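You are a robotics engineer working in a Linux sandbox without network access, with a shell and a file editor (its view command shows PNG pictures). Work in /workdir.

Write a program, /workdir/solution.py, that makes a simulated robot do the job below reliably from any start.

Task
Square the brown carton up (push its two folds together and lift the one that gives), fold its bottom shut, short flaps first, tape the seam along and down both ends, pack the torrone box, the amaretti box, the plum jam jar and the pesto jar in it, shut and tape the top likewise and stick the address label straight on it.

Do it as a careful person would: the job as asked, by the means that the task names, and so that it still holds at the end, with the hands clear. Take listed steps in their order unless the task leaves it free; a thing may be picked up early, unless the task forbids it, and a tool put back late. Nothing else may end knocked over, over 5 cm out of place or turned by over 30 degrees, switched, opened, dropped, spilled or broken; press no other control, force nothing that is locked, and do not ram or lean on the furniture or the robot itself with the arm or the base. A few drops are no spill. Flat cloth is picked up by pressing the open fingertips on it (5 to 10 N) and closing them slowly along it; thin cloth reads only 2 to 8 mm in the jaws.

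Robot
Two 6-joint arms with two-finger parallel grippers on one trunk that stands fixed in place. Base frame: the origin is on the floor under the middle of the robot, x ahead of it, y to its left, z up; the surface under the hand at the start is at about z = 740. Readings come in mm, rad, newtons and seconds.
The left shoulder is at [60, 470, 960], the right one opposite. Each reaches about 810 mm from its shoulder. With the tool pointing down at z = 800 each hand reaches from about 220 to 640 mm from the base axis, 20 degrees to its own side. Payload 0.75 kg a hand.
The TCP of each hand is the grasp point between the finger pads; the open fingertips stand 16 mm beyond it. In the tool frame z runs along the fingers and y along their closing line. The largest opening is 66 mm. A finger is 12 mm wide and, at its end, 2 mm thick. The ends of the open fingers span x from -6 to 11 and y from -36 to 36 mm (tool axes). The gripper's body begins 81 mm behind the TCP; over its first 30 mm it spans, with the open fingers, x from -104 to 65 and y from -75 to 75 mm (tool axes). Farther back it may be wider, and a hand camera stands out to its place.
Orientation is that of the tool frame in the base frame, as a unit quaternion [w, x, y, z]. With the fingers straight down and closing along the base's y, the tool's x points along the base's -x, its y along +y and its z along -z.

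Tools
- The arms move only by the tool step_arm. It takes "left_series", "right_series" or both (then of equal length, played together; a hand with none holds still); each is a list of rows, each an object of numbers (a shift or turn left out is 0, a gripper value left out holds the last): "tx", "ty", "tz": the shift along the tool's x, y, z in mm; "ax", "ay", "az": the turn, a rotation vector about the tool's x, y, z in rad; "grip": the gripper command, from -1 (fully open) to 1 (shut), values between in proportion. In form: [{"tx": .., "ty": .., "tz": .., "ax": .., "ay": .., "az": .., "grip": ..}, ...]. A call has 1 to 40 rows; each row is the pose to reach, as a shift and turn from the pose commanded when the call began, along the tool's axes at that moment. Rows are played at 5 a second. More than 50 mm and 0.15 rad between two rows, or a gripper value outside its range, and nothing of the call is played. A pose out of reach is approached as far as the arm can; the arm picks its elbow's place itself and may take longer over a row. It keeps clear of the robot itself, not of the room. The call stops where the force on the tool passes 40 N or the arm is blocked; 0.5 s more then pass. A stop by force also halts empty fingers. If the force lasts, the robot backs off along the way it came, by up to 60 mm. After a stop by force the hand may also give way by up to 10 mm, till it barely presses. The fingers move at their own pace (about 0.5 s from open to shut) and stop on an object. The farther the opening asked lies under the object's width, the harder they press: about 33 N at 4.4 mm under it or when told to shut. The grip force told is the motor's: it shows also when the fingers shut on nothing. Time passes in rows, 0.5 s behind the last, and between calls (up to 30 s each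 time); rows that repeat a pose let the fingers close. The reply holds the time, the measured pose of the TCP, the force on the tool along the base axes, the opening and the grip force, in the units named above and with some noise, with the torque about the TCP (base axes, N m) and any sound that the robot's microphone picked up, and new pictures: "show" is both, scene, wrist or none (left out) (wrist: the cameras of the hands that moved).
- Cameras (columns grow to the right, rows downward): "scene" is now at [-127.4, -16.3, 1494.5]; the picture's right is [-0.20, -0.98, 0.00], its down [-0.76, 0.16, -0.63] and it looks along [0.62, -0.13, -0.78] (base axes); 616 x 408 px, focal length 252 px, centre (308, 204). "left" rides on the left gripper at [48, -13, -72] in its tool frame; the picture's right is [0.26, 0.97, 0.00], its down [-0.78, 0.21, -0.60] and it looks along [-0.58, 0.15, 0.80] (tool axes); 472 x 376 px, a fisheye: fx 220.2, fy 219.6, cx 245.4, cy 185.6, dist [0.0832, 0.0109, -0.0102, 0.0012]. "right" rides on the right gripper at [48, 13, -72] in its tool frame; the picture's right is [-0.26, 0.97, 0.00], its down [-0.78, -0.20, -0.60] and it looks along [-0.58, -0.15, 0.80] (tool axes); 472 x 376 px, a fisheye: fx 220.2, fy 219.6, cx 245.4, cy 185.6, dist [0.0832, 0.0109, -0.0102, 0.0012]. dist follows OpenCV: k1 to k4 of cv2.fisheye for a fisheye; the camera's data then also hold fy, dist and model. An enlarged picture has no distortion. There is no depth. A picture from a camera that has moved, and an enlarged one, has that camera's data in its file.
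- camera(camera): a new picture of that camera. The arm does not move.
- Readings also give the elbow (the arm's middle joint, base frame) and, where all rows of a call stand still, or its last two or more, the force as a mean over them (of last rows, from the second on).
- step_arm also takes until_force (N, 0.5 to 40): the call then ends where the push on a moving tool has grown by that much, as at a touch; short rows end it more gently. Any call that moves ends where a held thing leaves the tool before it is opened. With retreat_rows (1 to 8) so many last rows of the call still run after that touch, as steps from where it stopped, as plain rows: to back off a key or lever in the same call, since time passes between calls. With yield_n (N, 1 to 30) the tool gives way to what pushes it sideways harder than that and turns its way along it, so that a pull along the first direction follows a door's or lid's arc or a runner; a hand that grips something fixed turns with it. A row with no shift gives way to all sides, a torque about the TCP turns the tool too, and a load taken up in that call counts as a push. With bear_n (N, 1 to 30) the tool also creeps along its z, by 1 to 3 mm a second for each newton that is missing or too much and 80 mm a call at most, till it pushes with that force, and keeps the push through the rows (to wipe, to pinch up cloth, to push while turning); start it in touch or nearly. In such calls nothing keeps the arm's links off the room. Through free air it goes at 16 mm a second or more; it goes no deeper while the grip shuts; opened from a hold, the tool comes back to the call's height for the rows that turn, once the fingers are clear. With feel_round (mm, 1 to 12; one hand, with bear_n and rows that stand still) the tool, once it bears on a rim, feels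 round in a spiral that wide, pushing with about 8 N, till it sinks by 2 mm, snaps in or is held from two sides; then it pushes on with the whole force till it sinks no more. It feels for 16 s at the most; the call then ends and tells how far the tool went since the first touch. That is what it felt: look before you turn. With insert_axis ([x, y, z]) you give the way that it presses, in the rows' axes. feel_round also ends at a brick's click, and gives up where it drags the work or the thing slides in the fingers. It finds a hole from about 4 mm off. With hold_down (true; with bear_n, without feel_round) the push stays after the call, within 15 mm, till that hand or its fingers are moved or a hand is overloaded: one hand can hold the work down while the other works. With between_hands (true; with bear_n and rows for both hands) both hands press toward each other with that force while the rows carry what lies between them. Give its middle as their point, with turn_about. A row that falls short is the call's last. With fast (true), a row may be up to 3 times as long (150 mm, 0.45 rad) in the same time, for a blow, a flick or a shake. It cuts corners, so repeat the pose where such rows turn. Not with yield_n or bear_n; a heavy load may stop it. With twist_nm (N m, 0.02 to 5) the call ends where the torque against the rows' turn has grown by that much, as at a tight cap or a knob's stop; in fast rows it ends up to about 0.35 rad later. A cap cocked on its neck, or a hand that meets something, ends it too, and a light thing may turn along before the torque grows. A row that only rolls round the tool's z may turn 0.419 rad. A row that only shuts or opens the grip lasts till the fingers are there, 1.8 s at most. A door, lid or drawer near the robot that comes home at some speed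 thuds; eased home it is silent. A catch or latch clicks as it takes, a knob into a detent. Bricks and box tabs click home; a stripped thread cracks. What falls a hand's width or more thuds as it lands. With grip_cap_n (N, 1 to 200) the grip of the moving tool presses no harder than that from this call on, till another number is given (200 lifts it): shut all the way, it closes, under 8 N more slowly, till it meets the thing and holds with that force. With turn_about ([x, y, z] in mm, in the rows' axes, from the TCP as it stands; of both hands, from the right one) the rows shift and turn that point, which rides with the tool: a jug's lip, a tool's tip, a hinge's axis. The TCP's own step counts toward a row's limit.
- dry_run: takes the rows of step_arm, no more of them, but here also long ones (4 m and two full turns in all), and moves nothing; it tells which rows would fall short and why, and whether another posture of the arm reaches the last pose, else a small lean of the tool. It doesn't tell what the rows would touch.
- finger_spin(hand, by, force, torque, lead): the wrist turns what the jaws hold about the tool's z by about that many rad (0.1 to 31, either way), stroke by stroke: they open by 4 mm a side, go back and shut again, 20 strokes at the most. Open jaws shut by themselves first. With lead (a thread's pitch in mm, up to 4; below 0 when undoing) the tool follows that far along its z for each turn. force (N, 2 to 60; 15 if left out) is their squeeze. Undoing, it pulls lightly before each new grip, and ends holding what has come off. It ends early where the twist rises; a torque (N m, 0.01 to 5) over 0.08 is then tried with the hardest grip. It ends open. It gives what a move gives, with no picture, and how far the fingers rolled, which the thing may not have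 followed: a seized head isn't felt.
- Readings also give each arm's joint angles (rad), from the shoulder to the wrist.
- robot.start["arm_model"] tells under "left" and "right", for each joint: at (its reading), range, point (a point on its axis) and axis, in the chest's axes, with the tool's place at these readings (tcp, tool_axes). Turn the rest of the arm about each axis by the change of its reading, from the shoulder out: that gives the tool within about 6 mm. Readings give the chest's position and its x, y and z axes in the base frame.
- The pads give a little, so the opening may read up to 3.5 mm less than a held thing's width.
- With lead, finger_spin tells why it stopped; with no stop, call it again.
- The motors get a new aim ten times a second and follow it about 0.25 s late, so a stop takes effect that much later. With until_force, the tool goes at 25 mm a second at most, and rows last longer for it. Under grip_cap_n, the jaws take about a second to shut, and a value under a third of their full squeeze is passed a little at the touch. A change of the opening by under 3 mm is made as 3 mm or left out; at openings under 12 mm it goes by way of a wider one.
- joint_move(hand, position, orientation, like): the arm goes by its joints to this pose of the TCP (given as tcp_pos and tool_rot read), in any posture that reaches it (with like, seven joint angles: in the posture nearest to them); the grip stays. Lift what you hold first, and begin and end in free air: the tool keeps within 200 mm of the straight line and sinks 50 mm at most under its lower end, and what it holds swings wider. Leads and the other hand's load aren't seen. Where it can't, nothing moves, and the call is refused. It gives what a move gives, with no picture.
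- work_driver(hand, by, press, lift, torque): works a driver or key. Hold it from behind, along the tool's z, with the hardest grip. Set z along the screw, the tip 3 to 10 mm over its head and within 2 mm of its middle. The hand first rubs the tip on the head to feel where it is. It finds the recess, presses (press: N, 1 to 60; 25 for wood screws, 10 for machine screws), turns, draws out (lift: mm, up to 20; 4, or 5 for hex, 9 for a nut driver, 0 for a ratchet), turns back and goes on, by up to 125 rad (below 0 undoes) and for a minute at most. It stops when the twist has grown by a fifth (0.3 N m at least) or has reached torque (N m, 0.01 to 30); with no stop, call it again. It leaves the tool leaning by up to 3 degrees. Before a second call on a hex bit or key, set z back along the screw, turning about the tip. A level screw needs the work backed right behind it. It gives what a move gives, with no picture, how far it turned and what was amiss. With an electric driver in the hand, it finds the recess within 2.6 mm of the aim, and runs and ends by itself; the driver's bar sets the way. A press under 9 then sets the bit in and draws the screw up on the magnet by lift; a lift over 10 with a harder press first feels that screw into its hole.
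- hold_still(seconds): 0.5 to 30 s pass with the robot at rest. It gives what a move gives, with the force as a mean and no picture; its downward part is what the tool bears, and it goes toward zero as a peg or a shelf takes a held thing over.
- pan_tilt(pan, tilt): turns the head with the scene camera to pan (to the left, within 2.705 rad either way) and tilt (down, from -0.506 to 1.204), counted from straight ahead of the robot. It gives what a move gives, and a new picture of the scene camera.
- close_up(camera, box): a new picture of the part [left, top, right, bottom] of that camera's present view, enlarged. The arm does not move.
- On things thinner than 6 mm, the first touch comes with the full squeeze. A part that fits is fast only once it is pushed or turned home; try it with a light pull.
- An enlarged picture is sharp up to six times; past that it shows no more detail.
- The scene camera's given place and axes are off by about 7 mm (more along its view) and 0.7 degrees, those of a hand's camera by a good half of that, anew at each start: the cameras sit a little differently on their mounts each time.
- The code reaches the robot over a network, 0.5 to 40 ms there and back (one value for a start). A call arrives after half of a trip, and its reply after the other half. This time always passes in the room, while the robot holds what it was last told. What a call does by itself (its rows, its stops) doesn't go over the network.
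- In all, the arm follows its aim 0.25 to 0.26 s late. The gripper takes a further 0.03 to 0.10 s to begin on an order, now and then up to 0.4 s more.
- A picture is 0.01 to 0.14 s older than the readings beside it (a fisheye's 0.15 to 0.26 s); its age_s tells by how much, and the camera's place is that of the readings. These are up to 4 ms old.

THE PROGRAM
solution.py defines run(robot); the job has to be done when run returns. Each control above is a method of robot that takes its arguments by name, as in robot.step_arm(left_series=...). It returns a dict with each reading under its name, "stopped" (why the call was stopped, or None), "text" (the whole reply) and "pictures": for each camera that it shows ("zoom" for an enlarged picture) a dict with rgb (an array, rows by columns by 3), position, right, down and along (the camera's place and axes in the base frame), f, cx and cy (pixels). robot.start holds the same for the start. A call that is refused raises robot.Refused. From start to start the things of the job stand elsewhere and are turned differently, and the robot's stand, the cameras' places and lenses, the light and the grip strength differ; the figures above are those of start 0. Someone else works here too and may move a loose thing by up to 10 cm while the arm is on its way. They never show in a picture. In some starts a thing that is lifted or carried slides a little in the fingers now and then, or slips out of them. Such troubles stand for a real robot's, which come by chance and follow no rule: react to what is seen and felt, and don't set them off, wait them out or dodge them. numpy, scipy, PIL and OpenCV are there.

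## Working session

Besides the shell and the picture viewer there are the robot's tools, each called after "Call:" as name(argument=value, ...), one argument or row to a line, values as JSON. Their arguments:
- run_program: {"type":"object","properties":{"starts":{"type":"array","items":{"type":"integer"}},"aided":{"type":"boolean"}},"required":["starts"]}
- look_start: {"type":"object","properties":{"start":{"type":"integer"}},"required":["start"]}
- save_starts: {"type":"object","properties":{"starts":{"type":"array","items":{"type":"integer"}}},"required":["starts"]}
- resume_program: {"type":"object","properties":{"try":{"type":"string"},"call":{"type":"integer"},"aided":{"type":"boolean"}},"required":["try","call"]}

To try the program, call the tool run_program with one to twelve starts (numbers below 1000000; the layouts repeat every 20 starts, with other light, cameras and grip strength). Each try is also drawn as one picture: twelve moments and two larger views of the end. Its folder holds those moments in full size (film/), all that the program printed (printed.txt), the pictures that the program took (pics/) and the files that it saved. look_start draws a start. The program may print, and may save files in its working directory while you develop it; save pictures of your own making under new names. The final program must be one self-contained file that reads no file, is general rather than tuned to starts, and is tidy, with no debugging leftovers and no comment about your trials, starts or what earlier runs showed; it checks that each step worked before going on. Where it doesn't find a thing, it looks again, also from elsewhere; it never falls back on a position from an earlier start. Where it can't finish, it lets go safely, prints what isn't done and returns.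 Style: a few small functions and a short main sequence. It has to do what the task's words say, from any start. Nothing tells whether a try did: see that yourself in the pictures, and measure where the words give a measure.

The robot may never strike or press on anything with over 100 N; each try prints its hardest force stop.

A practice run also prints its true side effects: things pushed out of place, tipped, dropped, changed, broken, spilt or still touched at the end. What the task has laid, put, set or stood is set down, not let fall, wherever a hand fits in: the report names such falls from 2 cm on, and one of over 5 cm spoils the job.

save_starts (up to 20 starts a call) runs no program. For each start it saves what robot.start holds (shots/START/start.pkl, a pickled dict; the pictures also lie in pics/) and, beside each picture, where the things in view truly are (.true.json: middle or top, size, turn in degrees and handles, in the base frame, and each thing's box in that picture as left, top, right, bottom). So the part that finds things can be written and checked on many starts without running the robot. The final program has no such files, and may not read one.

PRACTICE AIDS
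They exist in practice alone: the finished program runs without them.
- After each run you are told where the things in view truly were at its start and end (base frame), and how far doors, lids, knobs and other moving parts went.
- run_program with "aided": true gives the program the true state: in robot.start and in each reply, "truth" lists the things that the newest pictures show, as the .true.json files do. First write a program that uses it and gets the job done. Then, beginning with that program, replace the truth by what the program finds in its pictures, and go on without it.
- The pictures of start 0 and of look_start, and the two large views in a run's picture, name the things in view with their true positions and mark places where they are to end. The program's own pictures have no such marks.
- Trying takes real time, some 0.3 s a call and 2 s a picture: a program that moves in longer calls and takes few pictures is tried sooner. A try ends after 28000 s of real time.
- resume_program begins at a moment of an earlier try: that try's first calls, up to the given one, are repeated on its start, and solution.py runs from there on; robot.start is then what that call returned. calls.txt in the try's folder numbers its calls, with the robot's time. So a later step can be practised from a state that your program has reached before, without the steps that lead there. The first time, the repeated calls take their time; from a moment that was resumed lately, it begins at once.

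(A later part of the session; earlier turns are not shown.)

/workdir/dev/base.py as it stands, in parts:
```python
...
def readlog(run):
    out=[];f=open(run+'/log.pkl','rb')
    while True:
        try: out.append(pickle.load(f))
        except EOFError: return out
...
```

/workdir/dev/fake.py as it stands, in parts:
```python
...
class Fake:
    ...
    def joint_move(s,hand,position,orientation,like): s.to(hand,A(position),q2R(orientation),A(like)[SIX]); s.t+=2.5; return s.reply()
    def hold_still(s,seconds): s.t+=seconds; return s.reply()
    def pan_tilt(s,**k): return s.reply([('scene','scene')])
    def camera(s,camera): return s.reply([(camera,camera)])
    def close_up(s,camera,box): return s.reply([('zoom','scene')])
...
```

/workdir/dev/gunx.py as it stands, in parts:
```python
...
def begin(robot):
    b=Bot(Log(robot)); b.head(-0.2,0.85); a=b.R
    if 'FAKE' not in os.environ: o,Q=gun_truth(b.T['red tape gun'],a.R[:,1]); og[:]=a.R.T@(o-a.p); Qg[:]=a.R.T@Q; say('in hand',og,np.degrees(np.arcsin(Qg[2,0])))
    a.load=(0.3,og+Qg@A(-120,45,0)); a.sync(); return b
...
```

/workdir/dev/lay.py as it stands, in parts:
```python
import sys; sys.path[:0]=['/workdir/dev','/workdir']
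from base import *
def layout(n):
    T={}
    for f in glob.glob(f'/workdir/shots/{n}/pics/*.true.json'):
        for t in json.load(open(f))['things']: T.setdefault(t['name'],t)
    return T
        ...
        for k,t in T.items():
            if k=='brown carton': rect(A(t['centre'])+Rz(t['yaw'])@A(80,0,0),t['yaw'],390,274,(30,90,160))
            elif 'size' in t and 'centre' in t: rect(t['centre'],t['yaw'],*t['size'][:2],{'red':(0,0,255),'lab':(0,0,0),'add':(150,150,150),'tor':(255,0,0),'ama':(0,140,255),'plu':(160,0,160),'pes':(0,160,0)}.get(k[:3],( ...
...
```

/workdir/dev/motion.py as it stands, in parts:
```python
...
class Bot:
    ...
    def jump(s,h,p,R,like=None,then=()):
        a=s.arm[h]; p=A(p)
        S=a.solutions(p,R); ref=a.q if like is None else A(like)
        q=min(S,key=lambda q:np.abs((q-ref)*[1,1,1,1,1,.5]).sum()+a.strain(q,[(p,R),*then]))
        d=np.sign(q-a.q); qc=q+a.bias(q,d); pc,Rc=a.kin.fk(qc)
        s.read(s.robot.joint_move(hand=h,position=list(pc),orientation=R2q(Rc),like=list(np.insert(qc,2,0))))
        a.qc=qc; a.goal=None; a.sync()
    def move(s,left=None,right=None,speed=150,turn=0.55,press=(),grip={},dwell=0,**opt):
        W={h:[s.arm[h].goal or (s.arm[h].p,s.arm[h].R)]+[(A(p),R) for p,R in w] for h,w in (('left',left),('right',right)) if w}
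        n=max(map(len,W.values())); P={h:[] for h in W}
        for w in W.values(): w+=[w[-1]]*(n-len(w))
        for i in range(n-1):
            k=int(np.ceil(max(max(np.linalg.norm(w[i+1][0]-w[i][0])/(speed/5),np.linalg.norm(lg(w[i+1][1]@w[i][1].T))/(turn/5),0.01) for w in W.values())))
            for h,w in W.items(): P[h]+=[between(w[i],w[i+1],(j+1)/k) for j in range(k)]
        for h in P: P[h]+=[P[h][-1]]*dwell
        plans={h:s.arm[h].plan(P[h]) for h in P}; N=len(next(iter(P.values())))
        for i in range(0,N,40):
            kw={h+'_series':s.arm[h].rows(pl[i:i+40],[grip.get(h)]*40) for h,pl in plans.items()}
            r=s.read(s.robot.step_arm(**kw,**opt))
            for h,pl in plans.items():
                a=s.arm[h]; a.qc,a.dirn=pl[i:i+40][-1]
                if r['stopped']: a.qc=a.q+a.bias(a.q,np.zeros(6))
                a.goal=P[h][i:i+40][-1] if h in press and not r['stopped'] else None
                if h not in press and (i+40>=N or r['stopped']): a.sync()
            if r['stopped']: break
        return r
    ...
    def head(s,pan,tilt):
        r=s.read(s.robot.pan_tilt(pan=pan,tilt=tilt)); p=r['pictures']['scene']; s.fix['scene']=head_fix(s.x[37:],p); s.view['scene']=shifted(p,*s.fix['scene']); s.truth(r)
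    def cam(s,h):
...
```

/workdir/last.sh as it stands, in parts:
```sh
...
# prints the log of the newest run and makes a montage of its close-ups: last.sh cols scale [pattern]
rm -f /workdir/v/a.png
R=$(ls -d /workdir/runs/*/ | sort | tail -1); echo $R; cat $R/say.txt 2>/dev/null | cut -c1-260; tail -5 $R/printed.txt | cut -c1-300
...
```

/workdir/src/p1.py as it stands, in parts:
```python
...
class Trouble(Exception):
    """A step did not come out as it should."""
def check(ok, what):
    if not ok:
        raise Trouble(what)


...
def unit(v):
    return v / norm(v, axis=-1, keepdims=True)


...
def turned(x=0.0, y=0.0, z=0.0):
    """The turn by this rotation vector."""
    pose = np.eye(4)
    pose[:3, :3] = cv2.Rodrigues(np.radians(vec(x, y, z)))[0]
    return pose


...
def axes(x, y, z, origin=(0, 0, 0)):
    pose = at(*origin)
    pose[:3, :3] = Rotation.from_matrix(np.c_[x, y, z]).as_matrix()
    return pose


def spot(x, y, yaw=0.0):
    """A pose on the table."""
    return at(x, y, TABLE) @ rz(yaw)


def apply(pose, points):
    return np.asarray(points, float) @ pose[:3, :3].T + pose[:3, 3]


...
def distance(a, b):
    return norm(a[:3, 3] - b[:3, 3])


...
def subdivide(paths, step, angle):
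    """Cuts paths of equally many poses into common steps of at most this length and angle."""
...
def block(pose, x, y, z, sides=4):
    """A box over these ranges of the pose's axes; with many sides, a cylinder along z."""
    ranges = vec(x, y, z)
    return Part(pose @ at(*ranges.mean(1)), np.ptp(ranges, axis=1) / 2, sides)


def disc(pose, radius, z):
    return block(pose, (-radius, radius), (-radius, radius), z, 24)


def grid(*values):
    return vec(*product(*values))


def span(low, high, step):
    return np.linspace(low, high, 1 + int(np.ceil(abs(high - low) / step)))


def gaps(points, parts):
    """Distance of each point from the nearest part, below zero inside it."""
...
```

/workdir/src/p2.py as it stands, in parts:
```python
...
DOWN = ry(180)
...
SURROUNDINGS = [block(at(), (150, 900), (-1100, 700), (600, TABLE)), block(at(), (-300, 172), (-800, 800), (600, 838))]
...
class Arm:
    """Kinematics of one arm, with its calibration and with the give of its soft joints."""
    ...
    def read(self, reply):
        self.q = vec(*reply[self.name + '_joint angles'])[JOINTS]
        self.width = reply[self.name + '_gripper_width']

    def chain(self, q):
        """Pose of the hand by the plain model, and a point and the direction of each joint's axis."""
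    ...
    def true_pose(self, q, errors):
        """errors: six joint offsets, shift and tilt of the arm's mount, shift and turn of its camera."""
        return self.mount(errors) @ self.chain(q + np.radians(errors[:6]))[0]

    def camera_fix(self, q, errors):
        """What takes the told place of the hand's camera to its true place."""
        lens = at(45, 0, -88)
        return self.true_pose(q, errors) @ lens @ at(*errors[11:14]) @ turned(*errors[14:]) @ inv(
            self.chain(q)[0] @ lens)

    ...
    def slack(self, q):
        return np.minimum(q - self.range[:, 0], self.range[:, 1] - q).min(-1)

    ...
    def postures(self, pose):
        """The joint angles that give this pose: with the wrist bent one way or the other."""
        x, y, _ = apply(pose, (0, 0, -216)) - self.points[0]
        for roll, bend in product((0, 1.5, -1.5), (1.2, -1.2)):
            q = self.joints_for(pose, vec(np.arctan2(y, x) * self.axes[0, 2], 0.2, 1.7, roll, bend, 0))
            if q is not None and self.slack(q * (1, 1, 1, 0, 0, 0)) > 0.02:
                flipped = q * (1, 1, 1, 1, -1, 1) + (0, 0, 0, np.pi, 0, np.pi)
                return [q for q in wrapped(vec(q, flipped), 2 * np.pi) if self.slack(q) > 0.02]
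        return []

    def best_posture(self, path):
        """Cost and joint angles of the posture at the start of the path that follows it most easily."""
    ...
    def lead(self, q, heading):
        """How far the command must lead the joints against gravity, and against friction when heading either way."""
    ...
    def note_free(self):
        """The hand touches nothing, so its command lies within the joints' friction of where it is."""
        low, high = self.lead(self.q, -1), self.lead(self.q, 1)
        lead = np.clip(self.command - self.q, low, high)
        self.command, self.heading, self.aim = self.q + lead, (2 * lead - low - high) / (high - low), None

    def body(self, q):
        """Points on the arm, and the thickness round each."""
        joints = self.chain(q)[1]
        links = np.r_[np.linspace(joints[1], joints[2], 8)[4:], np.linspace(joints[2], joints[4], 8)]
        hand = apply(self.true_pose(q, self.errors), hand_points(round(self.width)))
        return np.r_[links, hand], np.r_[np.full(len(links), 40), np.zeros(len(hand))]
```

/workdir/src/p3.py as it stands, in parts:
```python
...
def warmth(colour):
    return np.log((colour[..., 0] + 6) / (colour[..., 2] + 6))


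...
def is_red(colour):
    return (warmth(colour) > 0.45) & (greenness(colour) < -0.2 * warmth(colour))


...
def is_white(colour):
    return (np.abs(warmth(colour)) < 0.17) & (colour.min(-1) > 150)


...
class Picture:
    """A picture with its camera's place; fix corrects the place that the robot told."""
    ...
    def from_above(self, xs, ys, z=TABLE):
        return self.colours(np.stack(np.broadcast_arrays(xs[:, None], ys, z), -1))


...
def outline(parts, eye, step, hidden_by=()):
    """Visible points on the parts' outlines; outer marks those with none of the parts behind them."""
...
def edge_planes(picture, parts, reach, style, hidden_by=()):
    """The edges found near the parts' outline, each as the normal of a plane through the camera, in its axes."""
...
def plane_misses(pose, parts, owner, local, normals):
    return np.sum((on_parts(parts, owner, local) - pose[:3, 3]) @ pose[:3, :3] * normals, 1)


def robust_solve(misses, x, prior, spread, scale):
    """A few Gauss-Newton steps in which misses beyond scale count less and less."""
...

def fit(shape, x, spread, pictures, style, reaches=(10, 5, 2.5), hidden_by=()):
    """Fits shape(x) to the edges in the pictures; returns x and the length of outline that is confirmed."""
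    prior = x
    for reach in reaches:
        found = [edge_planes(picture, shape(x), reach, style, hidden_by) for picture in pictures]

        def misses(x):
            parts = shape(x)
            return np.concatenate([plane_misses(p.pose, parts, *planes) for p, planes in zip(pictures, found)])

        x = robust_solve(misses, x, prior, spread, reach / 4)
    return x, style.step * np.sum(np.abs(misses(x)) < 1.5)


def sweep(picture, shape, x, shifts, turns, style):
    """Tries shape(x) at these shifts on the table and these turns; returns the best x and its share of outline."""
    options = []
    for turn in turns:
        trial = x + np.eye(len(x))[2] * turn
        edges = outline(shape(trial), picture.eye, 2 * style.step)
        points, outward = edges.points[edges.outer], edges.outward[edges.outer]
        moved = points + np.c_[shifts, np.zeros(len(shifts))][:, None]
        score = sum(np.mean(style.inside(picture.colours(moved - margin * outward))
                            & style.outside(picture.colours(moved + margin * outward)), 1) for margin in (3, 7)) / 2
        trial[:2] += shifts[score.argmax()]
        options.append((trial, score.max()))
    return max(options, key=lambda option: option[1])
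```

```bash
cd /workdir && python3 - <<'E'
s=open('src/p2.py').read()
s=s.replace('''        x, y, _ = apply(pose, (0, 0, -216)) - self.points[0]
        for roll, bend in product((0, 1.5, -1.5), (1.2, -1.2)):
''','''        x, y, z = apply(pose, (0, 0, -216)) - self.points[1]
        for roll, bend in product((0, 1.5, -1.5), (1.2, -1.2)) if norm((x, y, z)) < 610 else ():
''')
s=s.rstrip('\n')+'''

    def parts(self):
        """The arm as it stands, in boxes."""
        joints, pose, w = self.chain(self.q)[1], self.pose, self.width / 2
        links = [block(axes(*np.linalg.svd([b - a])[2][[1, 0]], np.cross(*np.linalg.svd([b - a])[2][[1, 0]]),
                            (a + b) / 2), (-42, 42), vec(-0.5, 0.5) * (norm(b - a) + 80), (-42, 42))
                 for a, b in (joints[[1, 2]], joints[[2, 4]])]
        fingers = [block(pose, x, side * vec(w, w + y), z) for side in (-1, 1) for x, y, z in (
            ((-13, 8), 12, (-22, 0)), ((-22, 15), 22, (-48, -22)), ((-30, 25), 28, (-88, -48)))]
        return [*links, *fingers, block(pose, (-21, 15), (-76, 76), (-116, -88)),
                block(pose, (-115, 27), (-24, 24), (-160, -111)), block(pose, (-35, 30), (-35, 35), (-240, -116))]


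'''
s=s.replace('''        links = [block(axes(*np.linalg.svd([b - a])[2][[1, 0]], np.cross(*np.linalg.svd([b - a])[2][[1, 0]]),
                            (a + b) / 2), (-42, 42), vec(-0.5, 0.5) * (norm(b - a) + 80), (-42, 42))
                 for a, b in (joints[[1, 2]], joints[[2, 4]])]
''','''        links = [block(axes(across, np.cross(unit(b - a), across), unit(b - a), a), (-42, 42), (-42, 42),
                       (-40, norm(b - a) + 40)) for a, b in (joints[[1, 2]], joints[[2, 4]])]
''').replace('''        joints, pose, w = self.chain(self.q)[1], self.pose, self.width / 2
''','''        _, joints, (_, across, *_) = self.chain(self.q)
        pose, w = self.pose, self.width / 2
''')
open('src/p2.py','w').write(s)
E
cat > src/p4.py <<'E'
# -------------------------------------------------------------------------------------------------------- things

Style = namedtuple('Style', 'inside outside step inner_reach')
LENGTH, WIDTH, CARD, FLAP = 230.0, 160.0, 3.5, 81.5
LONG_WALL, SHORT_WALL = 55.6, 52.0
NEAR, RIGHT, FAR, LEFT = range(4)
HUB = at(-104.5, 59.5)
LABEL_HEIGHT = 75.0


class Thing:
    """Something on the table. Its state x begins with its place and its yaw; visible gives the parts to look for."""
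    spread = vec(30, 30, 15)
    turns = span(-90, 80, 10)
    region = (220, 700), (-200, 560)
    held = False

    def __init__(self, name, size, style):
        self.name, self.size, self.style, self.x = name, vec(*size), style, None

    @property
    def pose(self):
        return spot(*self.x[:3])

    def put(self, pose):
        self.x[:3] = *pose[:2, 3], np.degrees(np.arctan2(pose[1, 0], pose[0, 0]))

    def solid(self, x):
        length, width, height = self.size
        return [block(spot(*x[:3]), (-length / 2, length / 2), (-width / 2, width / 2), (0, height))]

    def visible(self, x):
        return self.solid(x)

    def screens(self):
        return []


class Jar(Thing):
    turns = [0]

    def solid(self, x):
        return [disc(spot(*x[:3]), 27, (0, 60))]

    def visible(self, x):
        return [disc(spot(*x[:3]), 23.5, (50, 60))]


class Label(Thing):
    turns = span(-50, 50, 10)
    region = (400, 720), (-100, 350)

    def solid(self, x):
        return [block(spot(*x[:3]), (-57, 57), (-38, 38), (LABEL_HEIGHT, LABEL_HEIGHT + 0.2))]


class Gun(Thing):
    """Its place is that of its hub. Its own frame lies in the roller, x from the handle to the roller, z to the hub."""
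    turns = span(-50, 70, 8)
    region = (300, 680), (-820, -200)

    def frame(self, x):
        return spot(*x[:3]) @ at(z=29) @ inv(HUB)

    def solid(self, x):
        return self.dull_parts(self.frame(x)) + self.red_parts(self.frame(x))

    def visible(self, x):
        return self.red_parts(self.frame(x))

    def screens(self):
        return self.dull_parts(self.frame(self.x))

    @staticmethod
    def red_parts(frame):
        return [disc(frame @ HUB, 37, (24, 24.5)), block(frame, (-295, -166), (23, 44), (-18, 18))]

    @staticmethod
    def dull_parts(frame):
        return [disc(frame @ HUB, 54.5, (-25, 23.5)), disc(frame, 12, (-25, 25)),
                block(frame, (-170, 0), (-5, 45), (-29, -25))]


class Carton(Thing):
    """x goes on with the angle of its walls and those of its four upper flaps, counted inward from straight up.

    Lying, its place is the middle of the wall underneath; standing, it is its own middle, with y along the seam.
    """
    turns = span(-48, 48, 6)
    region = (260, 560), (-380, 80)
    stance = 'lying'

    def middle(self, x):
        if self.stance == 'lying':
            return spot(*x[:3]) @ at(z=CARD) @ rx(-x[3]) @ at(y=-WIDTH / 2) @ rx(x[3]) @ ry(-90)
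        return spot(*x[:3]) @ at(z=LONG_WALL + (FLAP if self.stance == 'inverted' else CARD / 2))

    def walls(self, x):
        """For each wall its half length and height, and its frame: x along it, y inward, z up."""
        side = apply(rz(x[3]), (0, -WIDTH / 2, 0))
        corners = [vec(0, end * LENGTH / 2, 0) + way * side for end, way in ((1, -1), (-1, -1), (-1, 1), (1, 1))]
        return [(norm(b - a) / 2, height, self.middle(x) @ at(*(a + b) / 2) @ rz(np.degrees(
            np.arctan2(*(b - a)[1::-1]))) @ at(y=-CARD / 2))
            for (a, b), height in zip(pairwise(corners + corners[:1]), [LONG_WALL, SHORT_WALL] * 2)]

    def solid(self, x):
        parts, card = [], (-CARD / 2, CARD / 2)
        for (length, height, frame), angle in zip(self.walls(x), x[4:]):
            below = 90 if self.stance == 'upright' else 0
            parts += [block(frame, (-length - 1.5, length + 1.5), card, (-height, height))]
            parts += [block(hinge, (1.5 - length, length - 1.5), card, (0, FLAP)) for hinge in (
                frame @ at(z=height) @ rx(-angle), frame @ ry(180) @ at(z=height) @ rx(-below))]
        return parts


E
cat > src/p5.py <<'E'
# ------------------------------------------------------------------------------------------------------ the robot

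REST = vec(0, -0.1, 1.75, 0, 1.45, 0)


class Rig:
    """The robot with what it knows: moves its arms and finds things."""

    def __init__(self, robot):
        self.robot = robot
        self.arms = self.left, self.right = Arm('left', robot.start), Arm('right', robot.start)
        self.head_errors, self.head_view, self.balance = np.zeros(6), None, {}
        self.carton = Carton('carton', (300, 420, 0), Style(is_card, is_table, 8, 4))
        self.gun = Gun('tape gun', (300, 300, 53), Style(is_red, lambda colour: ~is_red(colour), 5, 20))
        self.label = Label('label', (114, 76, LABEL_HEIGHT), Style(is_white, lambda colour: ~is_white(colour), 4, 0))
        self.feeder = Thing('label feeder', (118, 120, LABEL_HEIGHT), Style(off_table, is_table, 6, 0))
        self.goods = [Thing('torrone box', (130, 45, 30), Style(is_blue, is_table, 4, 0)),
                      Thing('amaretti box', (110, 55, 36), Style(is_orange, is_table, 4, 0)),
                      Jar('jar', (54, 54, 60), Style(off_table, is_table, 4, 0)),
                      Jar('other jar', (54, 54, 60), Style(off_table, is_table, 4, 0))]
        self.fixed = [*SURROUNDINGS, block(at(), (545, 900), (-800, 220), (TABLE, 990))]

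    def call(self, control, **arguments):
        reply = getattr(self.robot, control)(**arguments)
        for arm in self.arms:
            arm.read(reply)
        return reply

    def wait(self, seconds):
        self.call('hold_still', seconds=seconds)

    def grip(self, arms, width, force=200):
        rows = [{'grip': 1 - width / 33}]
        self.call('step_arm', grip_cap_n=force, **{arm.name + '_series': rows for arm in arms})

    def play(self, paths, speed=180, turn=35, touch=False):
        """Moves the hands together in straight lines through their poses; with touch they may end up pressing."""
        steps = subdivide([[arm.pose if arm.aim is None else arm.aim, *path] for arm, path in paths.items()],
                          speed / 5, turn / 5)
        plans = [arm.plan(poses) for arm, poses in zip(paths, steps)]
        for first in range(0, len(steps[0]), 40):
            last = min(first + 40, len(steps[0])) - 1
            stopped = self.call('step_arm', **{arm.name + '_series': arm.rows(plan[first:last + 1])
                                               for arm, plan in zip(paths, plans)})['stopped']
            for arm, poses, plan in zip(paths, steps, plans):
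                arm.aim, (arm.command, arm.heading) = poses[last], plan[last]
                if stopped:
                    arm.command = arm.q + arm.lead(arm.q, 0)
                if stopped or not touch and last + 1 == len(poses):
                    arm.note_free()
            check(not stopped, f'a move was stopped ({stopped})')

    def reach(self, paths, **pace):
        """As play, but goes on till the hands have really arrived."""
        self.play(paths, **pace)
        for _ in range(2):
            paths = {arm: path[-1:] for arm, path in paths.items() if distance(arm.pose, path[-1]) > 1.2}
            if paths:
                self.play(paths, **pace)

    def things(self):
        return [t for t in (self.carton, self.gun, self.label, self.feeder, *self.goods)
                if t.x is not None and not t.held]

    def obstacles(self, *spared):
        return self.fixed + [part for thing in self.things() if thing not in spared for part in thing.solid(thing.x)]

    def other(self, arm):
        return self.right if arm is self.left else self.left

    def clearance(self, arm, track, parts):
        bodies = [arm.body(q) for q in track]
        points, thickness = (np.concatenate(values) for values in zip(*bodies))
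        return (gaps(points, parts) - thickness).min()

    def route(self, arm, goal):
        """A way through free air for the joints: straight, else with the arm raised, else past its rest."""
        parts, start = self.obstacles() + self.other(arm).parts(), arm.q
        needed = min(25, self.clearance(arm, [start, goal], parts) - 3)
        lifts = [vec(0, lift, 0, 0, 0, 0) for lift in (0.15, 0.3, 0.5)]
        rests = [np.r_[REST[:3], q[3:]] for q in (start, goal)]
        vias = [[], *([start - lift] for lift in lifts), *([goal - lift] for lift in lifts),
                *([start - lift, goal - lift] for lift in lifts), rests,
                *([start - lift, *rests, goal - lift] for lift in lifts)]
        for via in vias:
            track = np.concatenate([np.linspace(a, b, 2 + int(norm(b - a) / 0.08))
                                    for a, b in pairwise([start, *via, goal])])
            if arm.slack(track[1:]).min() > 0 and self.clearance(arm, track, parts) >= needed:
                return [*via, goal]
        raise Trouble(f'the {arm.name} arm has no free way')

    def swing(self, arm, goal, limit=1.3):
        """Turns the joints evenly to the goal, in pieces so short that the robot takes no way of its own."""
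        count = int(np.ceil(np.abs((goal - arm.q) * (1, 1, 1, 1, 1, 0.5)).max() / limit - 0.02))
        for q in np.linspace(arm.q, goal, count + 1)[1:]:
            command = q + arm.lead(q, np.sign(q - arm.q))
            tcp = arm.tcp(command)
            try:
                stopped = self.call('joint_move', hand=arm.name, position=tcp[:3, 3].tolist(),
                                    orientation=np.roll(Rotation.from_matrix(tcp[:3, :3]).as_quat(), 1).tolist(),
                                    like=np.insert(command, 2, 0).tolist())['stopped']
            except self.robot.Refused as refusal:
                check(limit > 0.4, f'the robot refused a move ({refusal})')
                return self.swing(arm, goal, limit / 2)
            arm.command = command
            arm.note_free()
            check(not stopped, f'a move was stopped ({stopped})')

    def travel_to(self, arm, goal):
        for q in self.route(arm, goal):
            self.swing(arm, q)

    def travel(self, arm, *path):
        """Takes the hand to the first pose, in a posture from which it can follow the others."""
        goal = arm.best_posture(path)[1]
        check(goal is not None, f'the {arm.name} arm cannot reach its work')
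        self.travel_to(arm, goal)

    def rest(self, *arms):
        for arm in arms or self.arms:
            self.travel_to(arm, REST)

    def picture(self, camera, data, fix):
        """The first picture of each camera sets its white balance, by the table."""
        if camera not in self.balance:
            colours = Picture(data, fix).from_above(span(280, 600, 8), span(-600, 350, 8))
            table = np.median(colours[(warmth(colours) < -0.12) & (colours[..., 2] > 70)], 0)
            self.balance[camera] = TABLE_COLOUR / table * table.mean() / TABLE_COLOUR.mean()
        return Picture(data, fix, self.balance[camera])

    def head_fix(self, errors):
        told = self.head_view.told
        return told @ at(*errors[:3]) @ turned(*errors[3:]) @ inv(told)

    def turn_head(self, pan, tilt):
        self.head_view = self.picture('scene', self.call('pan_tilt', pan=pan, tilt=tilt)['pictures']['scene'], at())

    def overview(self):
        return self.picture('scene', self.robot.camera(camera='scene')['pictures']['scene'],
                            self.head_fix(self.head_errors))

    def zoom(self, points, margin):
        """An enlarged picture from the head that takes in these points with a margin round them."""
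        view = Picture(self.head_view.data, self.head_fix(self.head_errors))
        pixels, frame = view.pixels(points), vec(*view.data['rgb'].shape[1::-1])
        margin = margin * view.data['f'] / norm(points.mean(0) - view.eye)
        half = frame * np.clip(((np.ptp(pixels, axis=0) / 2 + margin) / frame).max(), 1 / 12, 0.5)
        middle = np.clip((pixels.min(0) + pixels.max(0)) / 2, half, frame - half)
        box = np.r_[middle - half, middle + half].round().astype(int).tolist()
        return self.picture('scene', self.robot.close_up(camera='scene', box=box)['pictures']['zoom'],
                            self.head_fix(self.head_errors))

    def hand_view(self, arm):
        data = self.robot.camera(camera=arm.name)['pictures'][arm.name]
        return self.picture(arm.name, data, arm.camera_fix(arm.q, arm.errors))


E
cat > src/p6.py <<'E'
# ----------------------------------------------------------------------------------------------------- the survey

ARM_ERRORS = vec(1.2, 0.6, 0.6, 4, 2.5, 1.5, 5, 5, 4, 0.5, 0.5, 3, 3, 6, 0.3, 0.3, 0.3)
HEAD_ERRORS = vec(4, 4, 14, 0.5, 0.5, 0.5)


def corners(parts):
    return np.concatenate([apply(pose, grid(*[(-1, 1)] * 3) * half) for pose, half, _ in parts])


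def viewpoints(rig, arm, target, count):
    """Postures, as unlike as possible, in which the hand's camera looks at the target."""
    options = []
    low, high = (-70, -70, -180, 0, -180, 270), (70, 70, 180, 55, 180, 470)
    for x, y, side, slant, roll, back in np.random.default_rng(0).uniform(low, high, (900, 6)):
        pose = at(*target + (x, y, 0)) @ rz(side) @ ry(slant) @ DOWN @ rz(roll) @ at(z=-back) @ ry(17) @ at(-45, 0, 88)
        if len(options) < 5 * count and pose[2, 3] > 900 and pose[0, 3] > 230:
            options += [q for q in arm.postures(pose) if q[4] > 0.3 and abs(q[3]) < 1.8 and arm.slack(q) > 0.3
                        and rig.clearance(arm, [q], rig.obstacles()) > 50]
    chosen = [arm.q]
    for _ in range(count):
        chosen.append(max(options, key=lambda q: norm((q - chosen) * (3, 2, 2, 1.5, 1.5, 0.7), axis=1).min()))
    return sorted(chosen[1:], key=lambda q: q[5])


def calibrate(rig):
    """Fits the errors of both arms and all cameras to many views of the flat carton."""
    carton = rig.carton
    points = corners(carton.solid(carton.x))
    views = [(None, None, rig.zoom(points[way * apply(inv(carton.pose), points)[:, 1] > -way * 80 - 45], 40))
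             for way in (-1, 1)]
    for arm in rig.arms:
        for q in viewpoints(rig, arm, points.mean(0), 12):
            rig.travel_to(arm, q)
            rig.wait(0.5)
            views.append((arm, arm.q, rig.hand_view(arm)))
        rig.rest(arm)

    def unpack(x):
        errors = {None: x[3:9], rig.left: x[9:26], rig.right: x[26:]}
        fixes = [arm.camera_fix(q, errors[arm]) if arm else rig.head_fix(errors[None]) for arm, q, _ in views]
        return carton.solid(np.r_[x[:3], carton.x[3:]]), [fix @ view[2].told for fix, view in zip(fixes, views)]

    x = prior = np.r_[carton.x[:3], np.zeros(40)]
    for reach in (32, 20, 10, 5, 3):
        parts, poses = unpack(x)
        for (_, _, picture), pose in zip(views, poses):
            picture.pose = pose
        found = [edge_planes(view[2], parts, reach, carton.style._replace(inner_reach=0)) for view in views]

        def misses(x):
            parts, poses = unpack(x)
            return 2 * np.concatenate([plane_misses(pose, parts, *planes) for pose, planes in zip(poses, found)])

        x = robust_solve(misses, x, prior, np.r_[30, 30, 5, HEAD_ERRORS, ARM_ERRORS, ARM_ERRORS], reach / 2)
    carton.x[:3], rig.head_errors, rig.left.errors, rig.right.errors = np.split(x, (3, 9, 26))
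    check(len(misses(x)) > 50 * len(views) and np.mean(np.abs(misses(x)) < 3) > 0.9, 'the views do not agree')


def survey(rig):
    rig.rest()
    rig.turn_head(-0.1, 0.9)
    carton = rig.carton
    carton.x = vec(400, -150, 0, 2, 0, 0, 0, 0)
    picture = rig.overview()
    carton.x, share = sweep(picture, carton.visible, carton.x, grid(span(-140, 160, 8), span(-230, 230, 8)),
                            carton.turns, carton.style)
    carton.x, _ = fit(carton.visible, carton.x, np.r_[30, 30, 15, [1e-3] * 5], [picture], carton.style)
    calibrate(rig)
    rig.overview()
    for x, y in ((330, 190), (560, 140), (450, -480)):
        rig.zoom(vec((x, y, 770)), 190)


STEPS = [('survey the table', survey)]
E
cat > build.sh <<'E'
#!/bin/bash
cd /workdir; cat src/p*.py > dev/sol.py; python3 -m py_compile dev/sol.py
E
chmod +x build.sh; ./build.sh
cat > dev/harness.py <<'E'
"""dev wrapper round sol.py: logs calls, pictures and checkpoints; can begin at a checkpoint"""
import sys,os,pickle,shutil,traceback,time,glob,numpy as np,cv2
sys.path.insert(0,'/workdir/dev')
import sol
np.set_printoptions(precision=1,suppress=True,linewidth=220)
def say(*a):
    with open('say.txt','a') as f: print(*a,file=f)
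class Log:
    def __init__(s,robot,n=0):
        s.r=robot; s.start=robot.start; s.Refused=robot.Refused; s.f=open('log.pkl','wb'); s.n=n; s.T={}; s.fresh=[]; s.t=0; s.put('start',{},robot.start)
    def put(s,name,kw,r):
        d={k:v for k,v in r.items() if k!='pictures'}; s.t=r.get('time',s.t)
        if r.get('pictures'):
            s.fresh=[]
            for t in r.get('truth',[]): k=t['name'].replace('brown carton','C'); s.T[k]=t; s.fresh.append(k)
        if r.get('stopped'): say('  !! stopped',s.n,r['stopped'])
        for k in r:
            if 'sound' in k or 'reach' in k: say('  !',s.n,k,str(r[k])[:150])
        pickle.dump((s.n,name,kw,d),s.f); s.f.flush()
    def __getattr__(s,name):
        def call(**kw):
            try: r=getattr(s.r,name)(**kw)
            except s.Refused as e: say('  !! refused',s.n,name,str(e)[:200]); raise
            s.n+=1; s.put(name,kw,r); return r
        return call
def readlog(run):
    out=[];f=open(run+'/log.pkl','rb')
    while True:
        try: out.append(pickle.load(f))
        except EOFError: return out
class Pack(pickle.Pickler):
    def persistent_id(s,o): return 'robot' if isinstance(o,Log) else None
    def reducer_override(s,o):
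        if isinstance(o,sol.Style): return type(None),()
        if isinstance(o,sol.Picture): return repic,(o.data,o.pose,o.balance)
        return NotImplemented
def repic(data,pose,balance): p=sol.Picture(data,np.eye(4),balance); p.pose=pose; return p
class Unpack(pickle.Unpickler):
    def persistent_load(s,k): return s.robot
def load(f,robot=None):
    u=Unpack(open(f,'rb')); u.robot=robot; d=u.load(); rig=d['rig']
    class R: start=pickle.load(open('/workdir/shots/0/start.pkl','rb'))
    new=sol.Rig(R)
    for k,v in new.__dict__.items():
        if k not in rig.__dict__: setattr(rig,k,v)
        for a,b in zip(*(([v],[getattr(rig,k)]) if not isinstance(v,(list,tuple)) else (v,getattr(rig,k)))):
            if isinstance(a,sol.Thing): b.style=a.style; b.size=a.size
            if isinstance(a,(sol.Thing,sol.Arm)):
                for kk,vv in a.__dict__.items(): b.__dict__.setdefault(kk,vv)
    return d
def dump(f,**d): Pack(open(f,'wb')).dump(d)
def wrap(owner,name,after=None,before=None):
    f=getattr(owner,name)
    def g(*a,**k):
        if before: before(*a,**k)
        r=f(*a,**k)
        if after: after(r,*a,**k)
        return r
    g.__name__=name; setattr(owner,name,g)
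def mark(rig,tag):
    """a checkpoint that resume_program can begin from"""
    rig.wait(0.5); dump(f'ck_{tag}.pkl',rig=rig,n=rig.robot.n); say(f'== {tag} call {rig.robot.n} t {rig.robot.t:.0f} real {time.time()-T0:.0f}')
T0=time.time()
def begin(robot,ck=None):
    shutil.copy('/workdir/dev/sol.py','sol_used.py'); os.makedirs('shots',exist_ok=True); L=Log(robot)
    if ck: d=load(glob.glob(f'/workdir/runs/{ck[0]}_*/ck_{ck[1]}.pkl')[0],L); rig=d['rig']; L.n=d['n']
    else: rig=sol.Rig(L)
    def keep(p,rig,camera,data,fix):
        p.data['n']=L.n; d=dict(data); d['rgb']=cv2.imencode('.png',data['rgb'])[1]; hv=rig.head_view; rig.head_view=None
        dump(f'shots/{L.n:04d}.pkl',rig=rig,camera=camera,data=d,pose=p.pose,balance=p.balance,T={k:L.T[k] for k in L.fresh}); rig.head_view=hv
    if 'FAKE' not in os.environ: wrap(sol.Rig,'picture',keep)
    return rig
def shot(f):
    d=load(f); d['data']['rgb']=cv2.imdecode(d['data']['rgb'],1); d['pic']=repic(d['data'],d['pose'],d['balance']); return d
def overlay(pic,parts,col=(255,0,0),im=None,k=1,hidden=()):
    if im is None: im=cv2.resize(pic.data['rgb'],None,fx=k,fy=k,interpolation=cv2.INTER_CUBIC)
    for u in pic.pixels(sol.outline(parts,pic.eye,4,hidden).points): cv2.circle(im,tuple(np.clip((u*k-.5)*16,-1e5,1e5).astype(int)),10,col,-1,cv2.LINE_AA,4)
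    return im
E
cat > solution.py <<'E'
import sys; sys.path.insert(0,'/workdir/dev')
from harness import *
def run(robot):
    rig=begin(robot)
    try: sol.survey(rig)
    except Exception: say(traceback.format_exc())
    say(rig.carton.x,rig.robot.T['C']['centre'],rig.robot.T['C']['yaw'],rig.head_errors,rig.left.errors,rig.right.errors); mark(rig,'survey')
E
cat > /tmp/t.py <<'E'
import sys; sys.path[:0]=['/workdir/dev']
from harness import *
from lay import layout
from sol import *
for n in (0,2,6,11,13,19):
    class R: start=pickle.load(open(f'/workdir/shots/{n}/start.pkl','rb'))
    rig=Rig(R); p=rig.picture('scene',R.start['pictures']['scene'],at()); c=rig.carton; c.x=vec(400,-150,0,2,0,0,0,0); t=time.time()
    c.x,s=sweep(p,c.visible,c.x,grid(span(-140,160,8),span(-230,230,8)),c.turns,c.style); t1=time.time()
    c.x,l=fit(c.visible,c.x,np.r_[30,30,15,[1e-3]*5],[p],c.style); T=layout(n)['brown carton']; t2=time.time()
    V=[viewpoints(rig,a,corners(c.solid(c.x)).mean(0),12) for a in rig.arms]; t3=time.time()
    print(n,c.x[:3],s,l,T['centre'],T['yaw']+90,'%.1f %.1f %.1f'%(t1-t,t2-t1,t3-t2),[len(rig.route(a,REST)) for a in rig.arms],len(np.unique(np.round(V[0],3),axis=0)),rig.left.true_pose(REST,np.zeros(17))[:3,3])
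np.set_printoptions(precision=2); print(np.c_[V[0],V[1]])
im=overlay(p,c.solid(c.x),k=2,hidden=rig.left.parts()+rig.right.parts()); overlay(p,rig.left.parts()+rig.right.parts(),(0,255,0),im,2); cv2.imwrite('/workdir/v/a.png',im[:,:,::-1])
E
python3 /tmp/t.py
```

```text
0 [ 355.8 -118.    13.3] 0.33695652173913043 688 [357.0, -122.0, 742.0] 12.0 0.6 0.1 0.6 [1, 1] 12 [ 394.7  470.2 1025.2]
2 [ 388.1 -165.8   28.8] 0.4450549450549451 1128 [387.0, -164.0, 742.0] 29.0 0.6 0.1 0.6 [1, 1] 12 [ 394.5  470.1 1025.1]
6 [ 380.4 -129.    -8.9] 0.22321428571428573 968 [372.0, -134.0, 742.0] -9.0 0.6 0.1 0.6 [1, 1] 12 [ 394.5  469.8 1025.1]
11 [ 307.5 -261.9   16.7] 0.22340425531914893 968 [328.0, -267.0, 742.0] 16.0 0.6 0.1 0.3 [1, 1] 12 [ 394.4  470.  1025.1]
13 [ 342.4 -153.    27.6] 0.3241758241758242 1096 [339.0, -158.0, 742.0] 28.0 0.6 0.1 0.6 [1, 1] 12 [ 394.7  470.  1024.9]
19 [ 389.9 -157.3  -33.6] 0.29120879120879123 1024 [386.0, -151.0, 742.0] -34.0 0.6 0.1 0.5 [1, 1] 12 [ 394.5  470.1 1025. ]
[[ 0.88  0.63  1.21  0.61  0.65 -2.68  0.26 -0.17  1.88  0.28  1.16 -2.72]
 [ 0.71  0.73  0.65  0.5   1.33 -2.55  1.44  0.51  1.03 -0.64  1.87 -2.44]
 [ 1.34  0.52  1.25 -0.28  0.78 -2.5   1.22 -0.36  2.21 -0.4   1.02 -2.31]
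 [ 1.22  0.6   0.64 -0.23  1.52 -1.88  0.69  0.02  1.86 -0.32  1.18 -1.71]
 [ 1.45  0.53  1.54 -1.38  0.57 -1.29  0.72  0.21  1.16 -0.29  1.81 -1.54]
 [ 1.07  0.06  1.88  0.09  0.56 -1.28  1.34  0.31  1.57 -0.57  1.55 -0.81]
 [ 1.    0.3   1.83  0.99  0.47  0.    0.29 -0.02  1.94  0.4   1.38  0.17]
 [ 1.22  0.56  1.22  0.1   0.94  0.17 -0.35 -0.06  2.46  1.02  1.15  0.81]
 [ 0.96 -0.19  2.33  1.5   0.34  0.74  0.01  0.37  1.24  0.51  1.85  1.29]
 [ 0.72  0.59  1.45  1.25  0.84  0.99  0.09 -0.27  2.52  0.98  0.91  1.88]
 [ 1.11  0.9   0.6   0.21  1.29  1.6   0.41 -0.97  2.74  0.61  0.66  1.92]
 [ 1.03  0.65  1.19  0.43  0.69  2.43  0.67 -0.12  2.06  0.2   0.87  2.67]]
```

View /workdir/v/a.png

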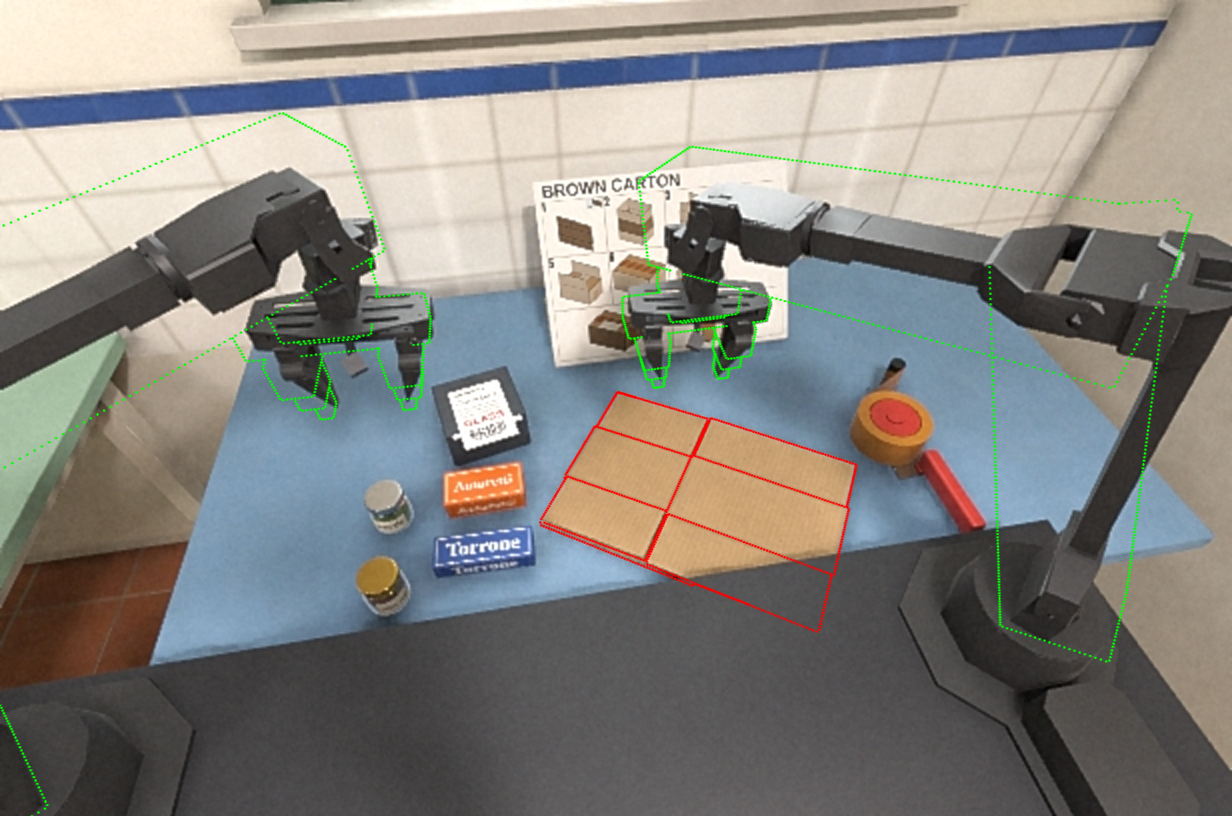

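```bash
cd /workdir && python3 - <<'E'
import re
s=open('src/p2.py').read()
s=s.replace("a), (-42, 42), (-42, 42),\n                       (-40, norm(b - a) + 40))","a), (-32, 32), (-32, 32),\n                       (-25, norm(b - a) + 25))").replace("np.full(len(links), 40)","np.full(len(links), 34)")
open('src/p2.py','w').write(s)
s=open('src/p3.py').read()
s=s.replace("""        score = sum(np.mean(style.inside(picture.colours(moved - margin * outward))
                            & style.outside(picture.colours(moved + margin * outward)), 1) for margin in (3, 7)) / 2
""","""        score = np.mean([style.inside(picture.colours(moved - margin * style.step * outward))
                         & style.outside(picture.colours(moved + margin * style.step * outward))
                         for margin in (0.75, 1.75)], (0, 2))
""")
open('src/p3.py','w').write(s)
E
./build.sh
```

```text
(no output)
```

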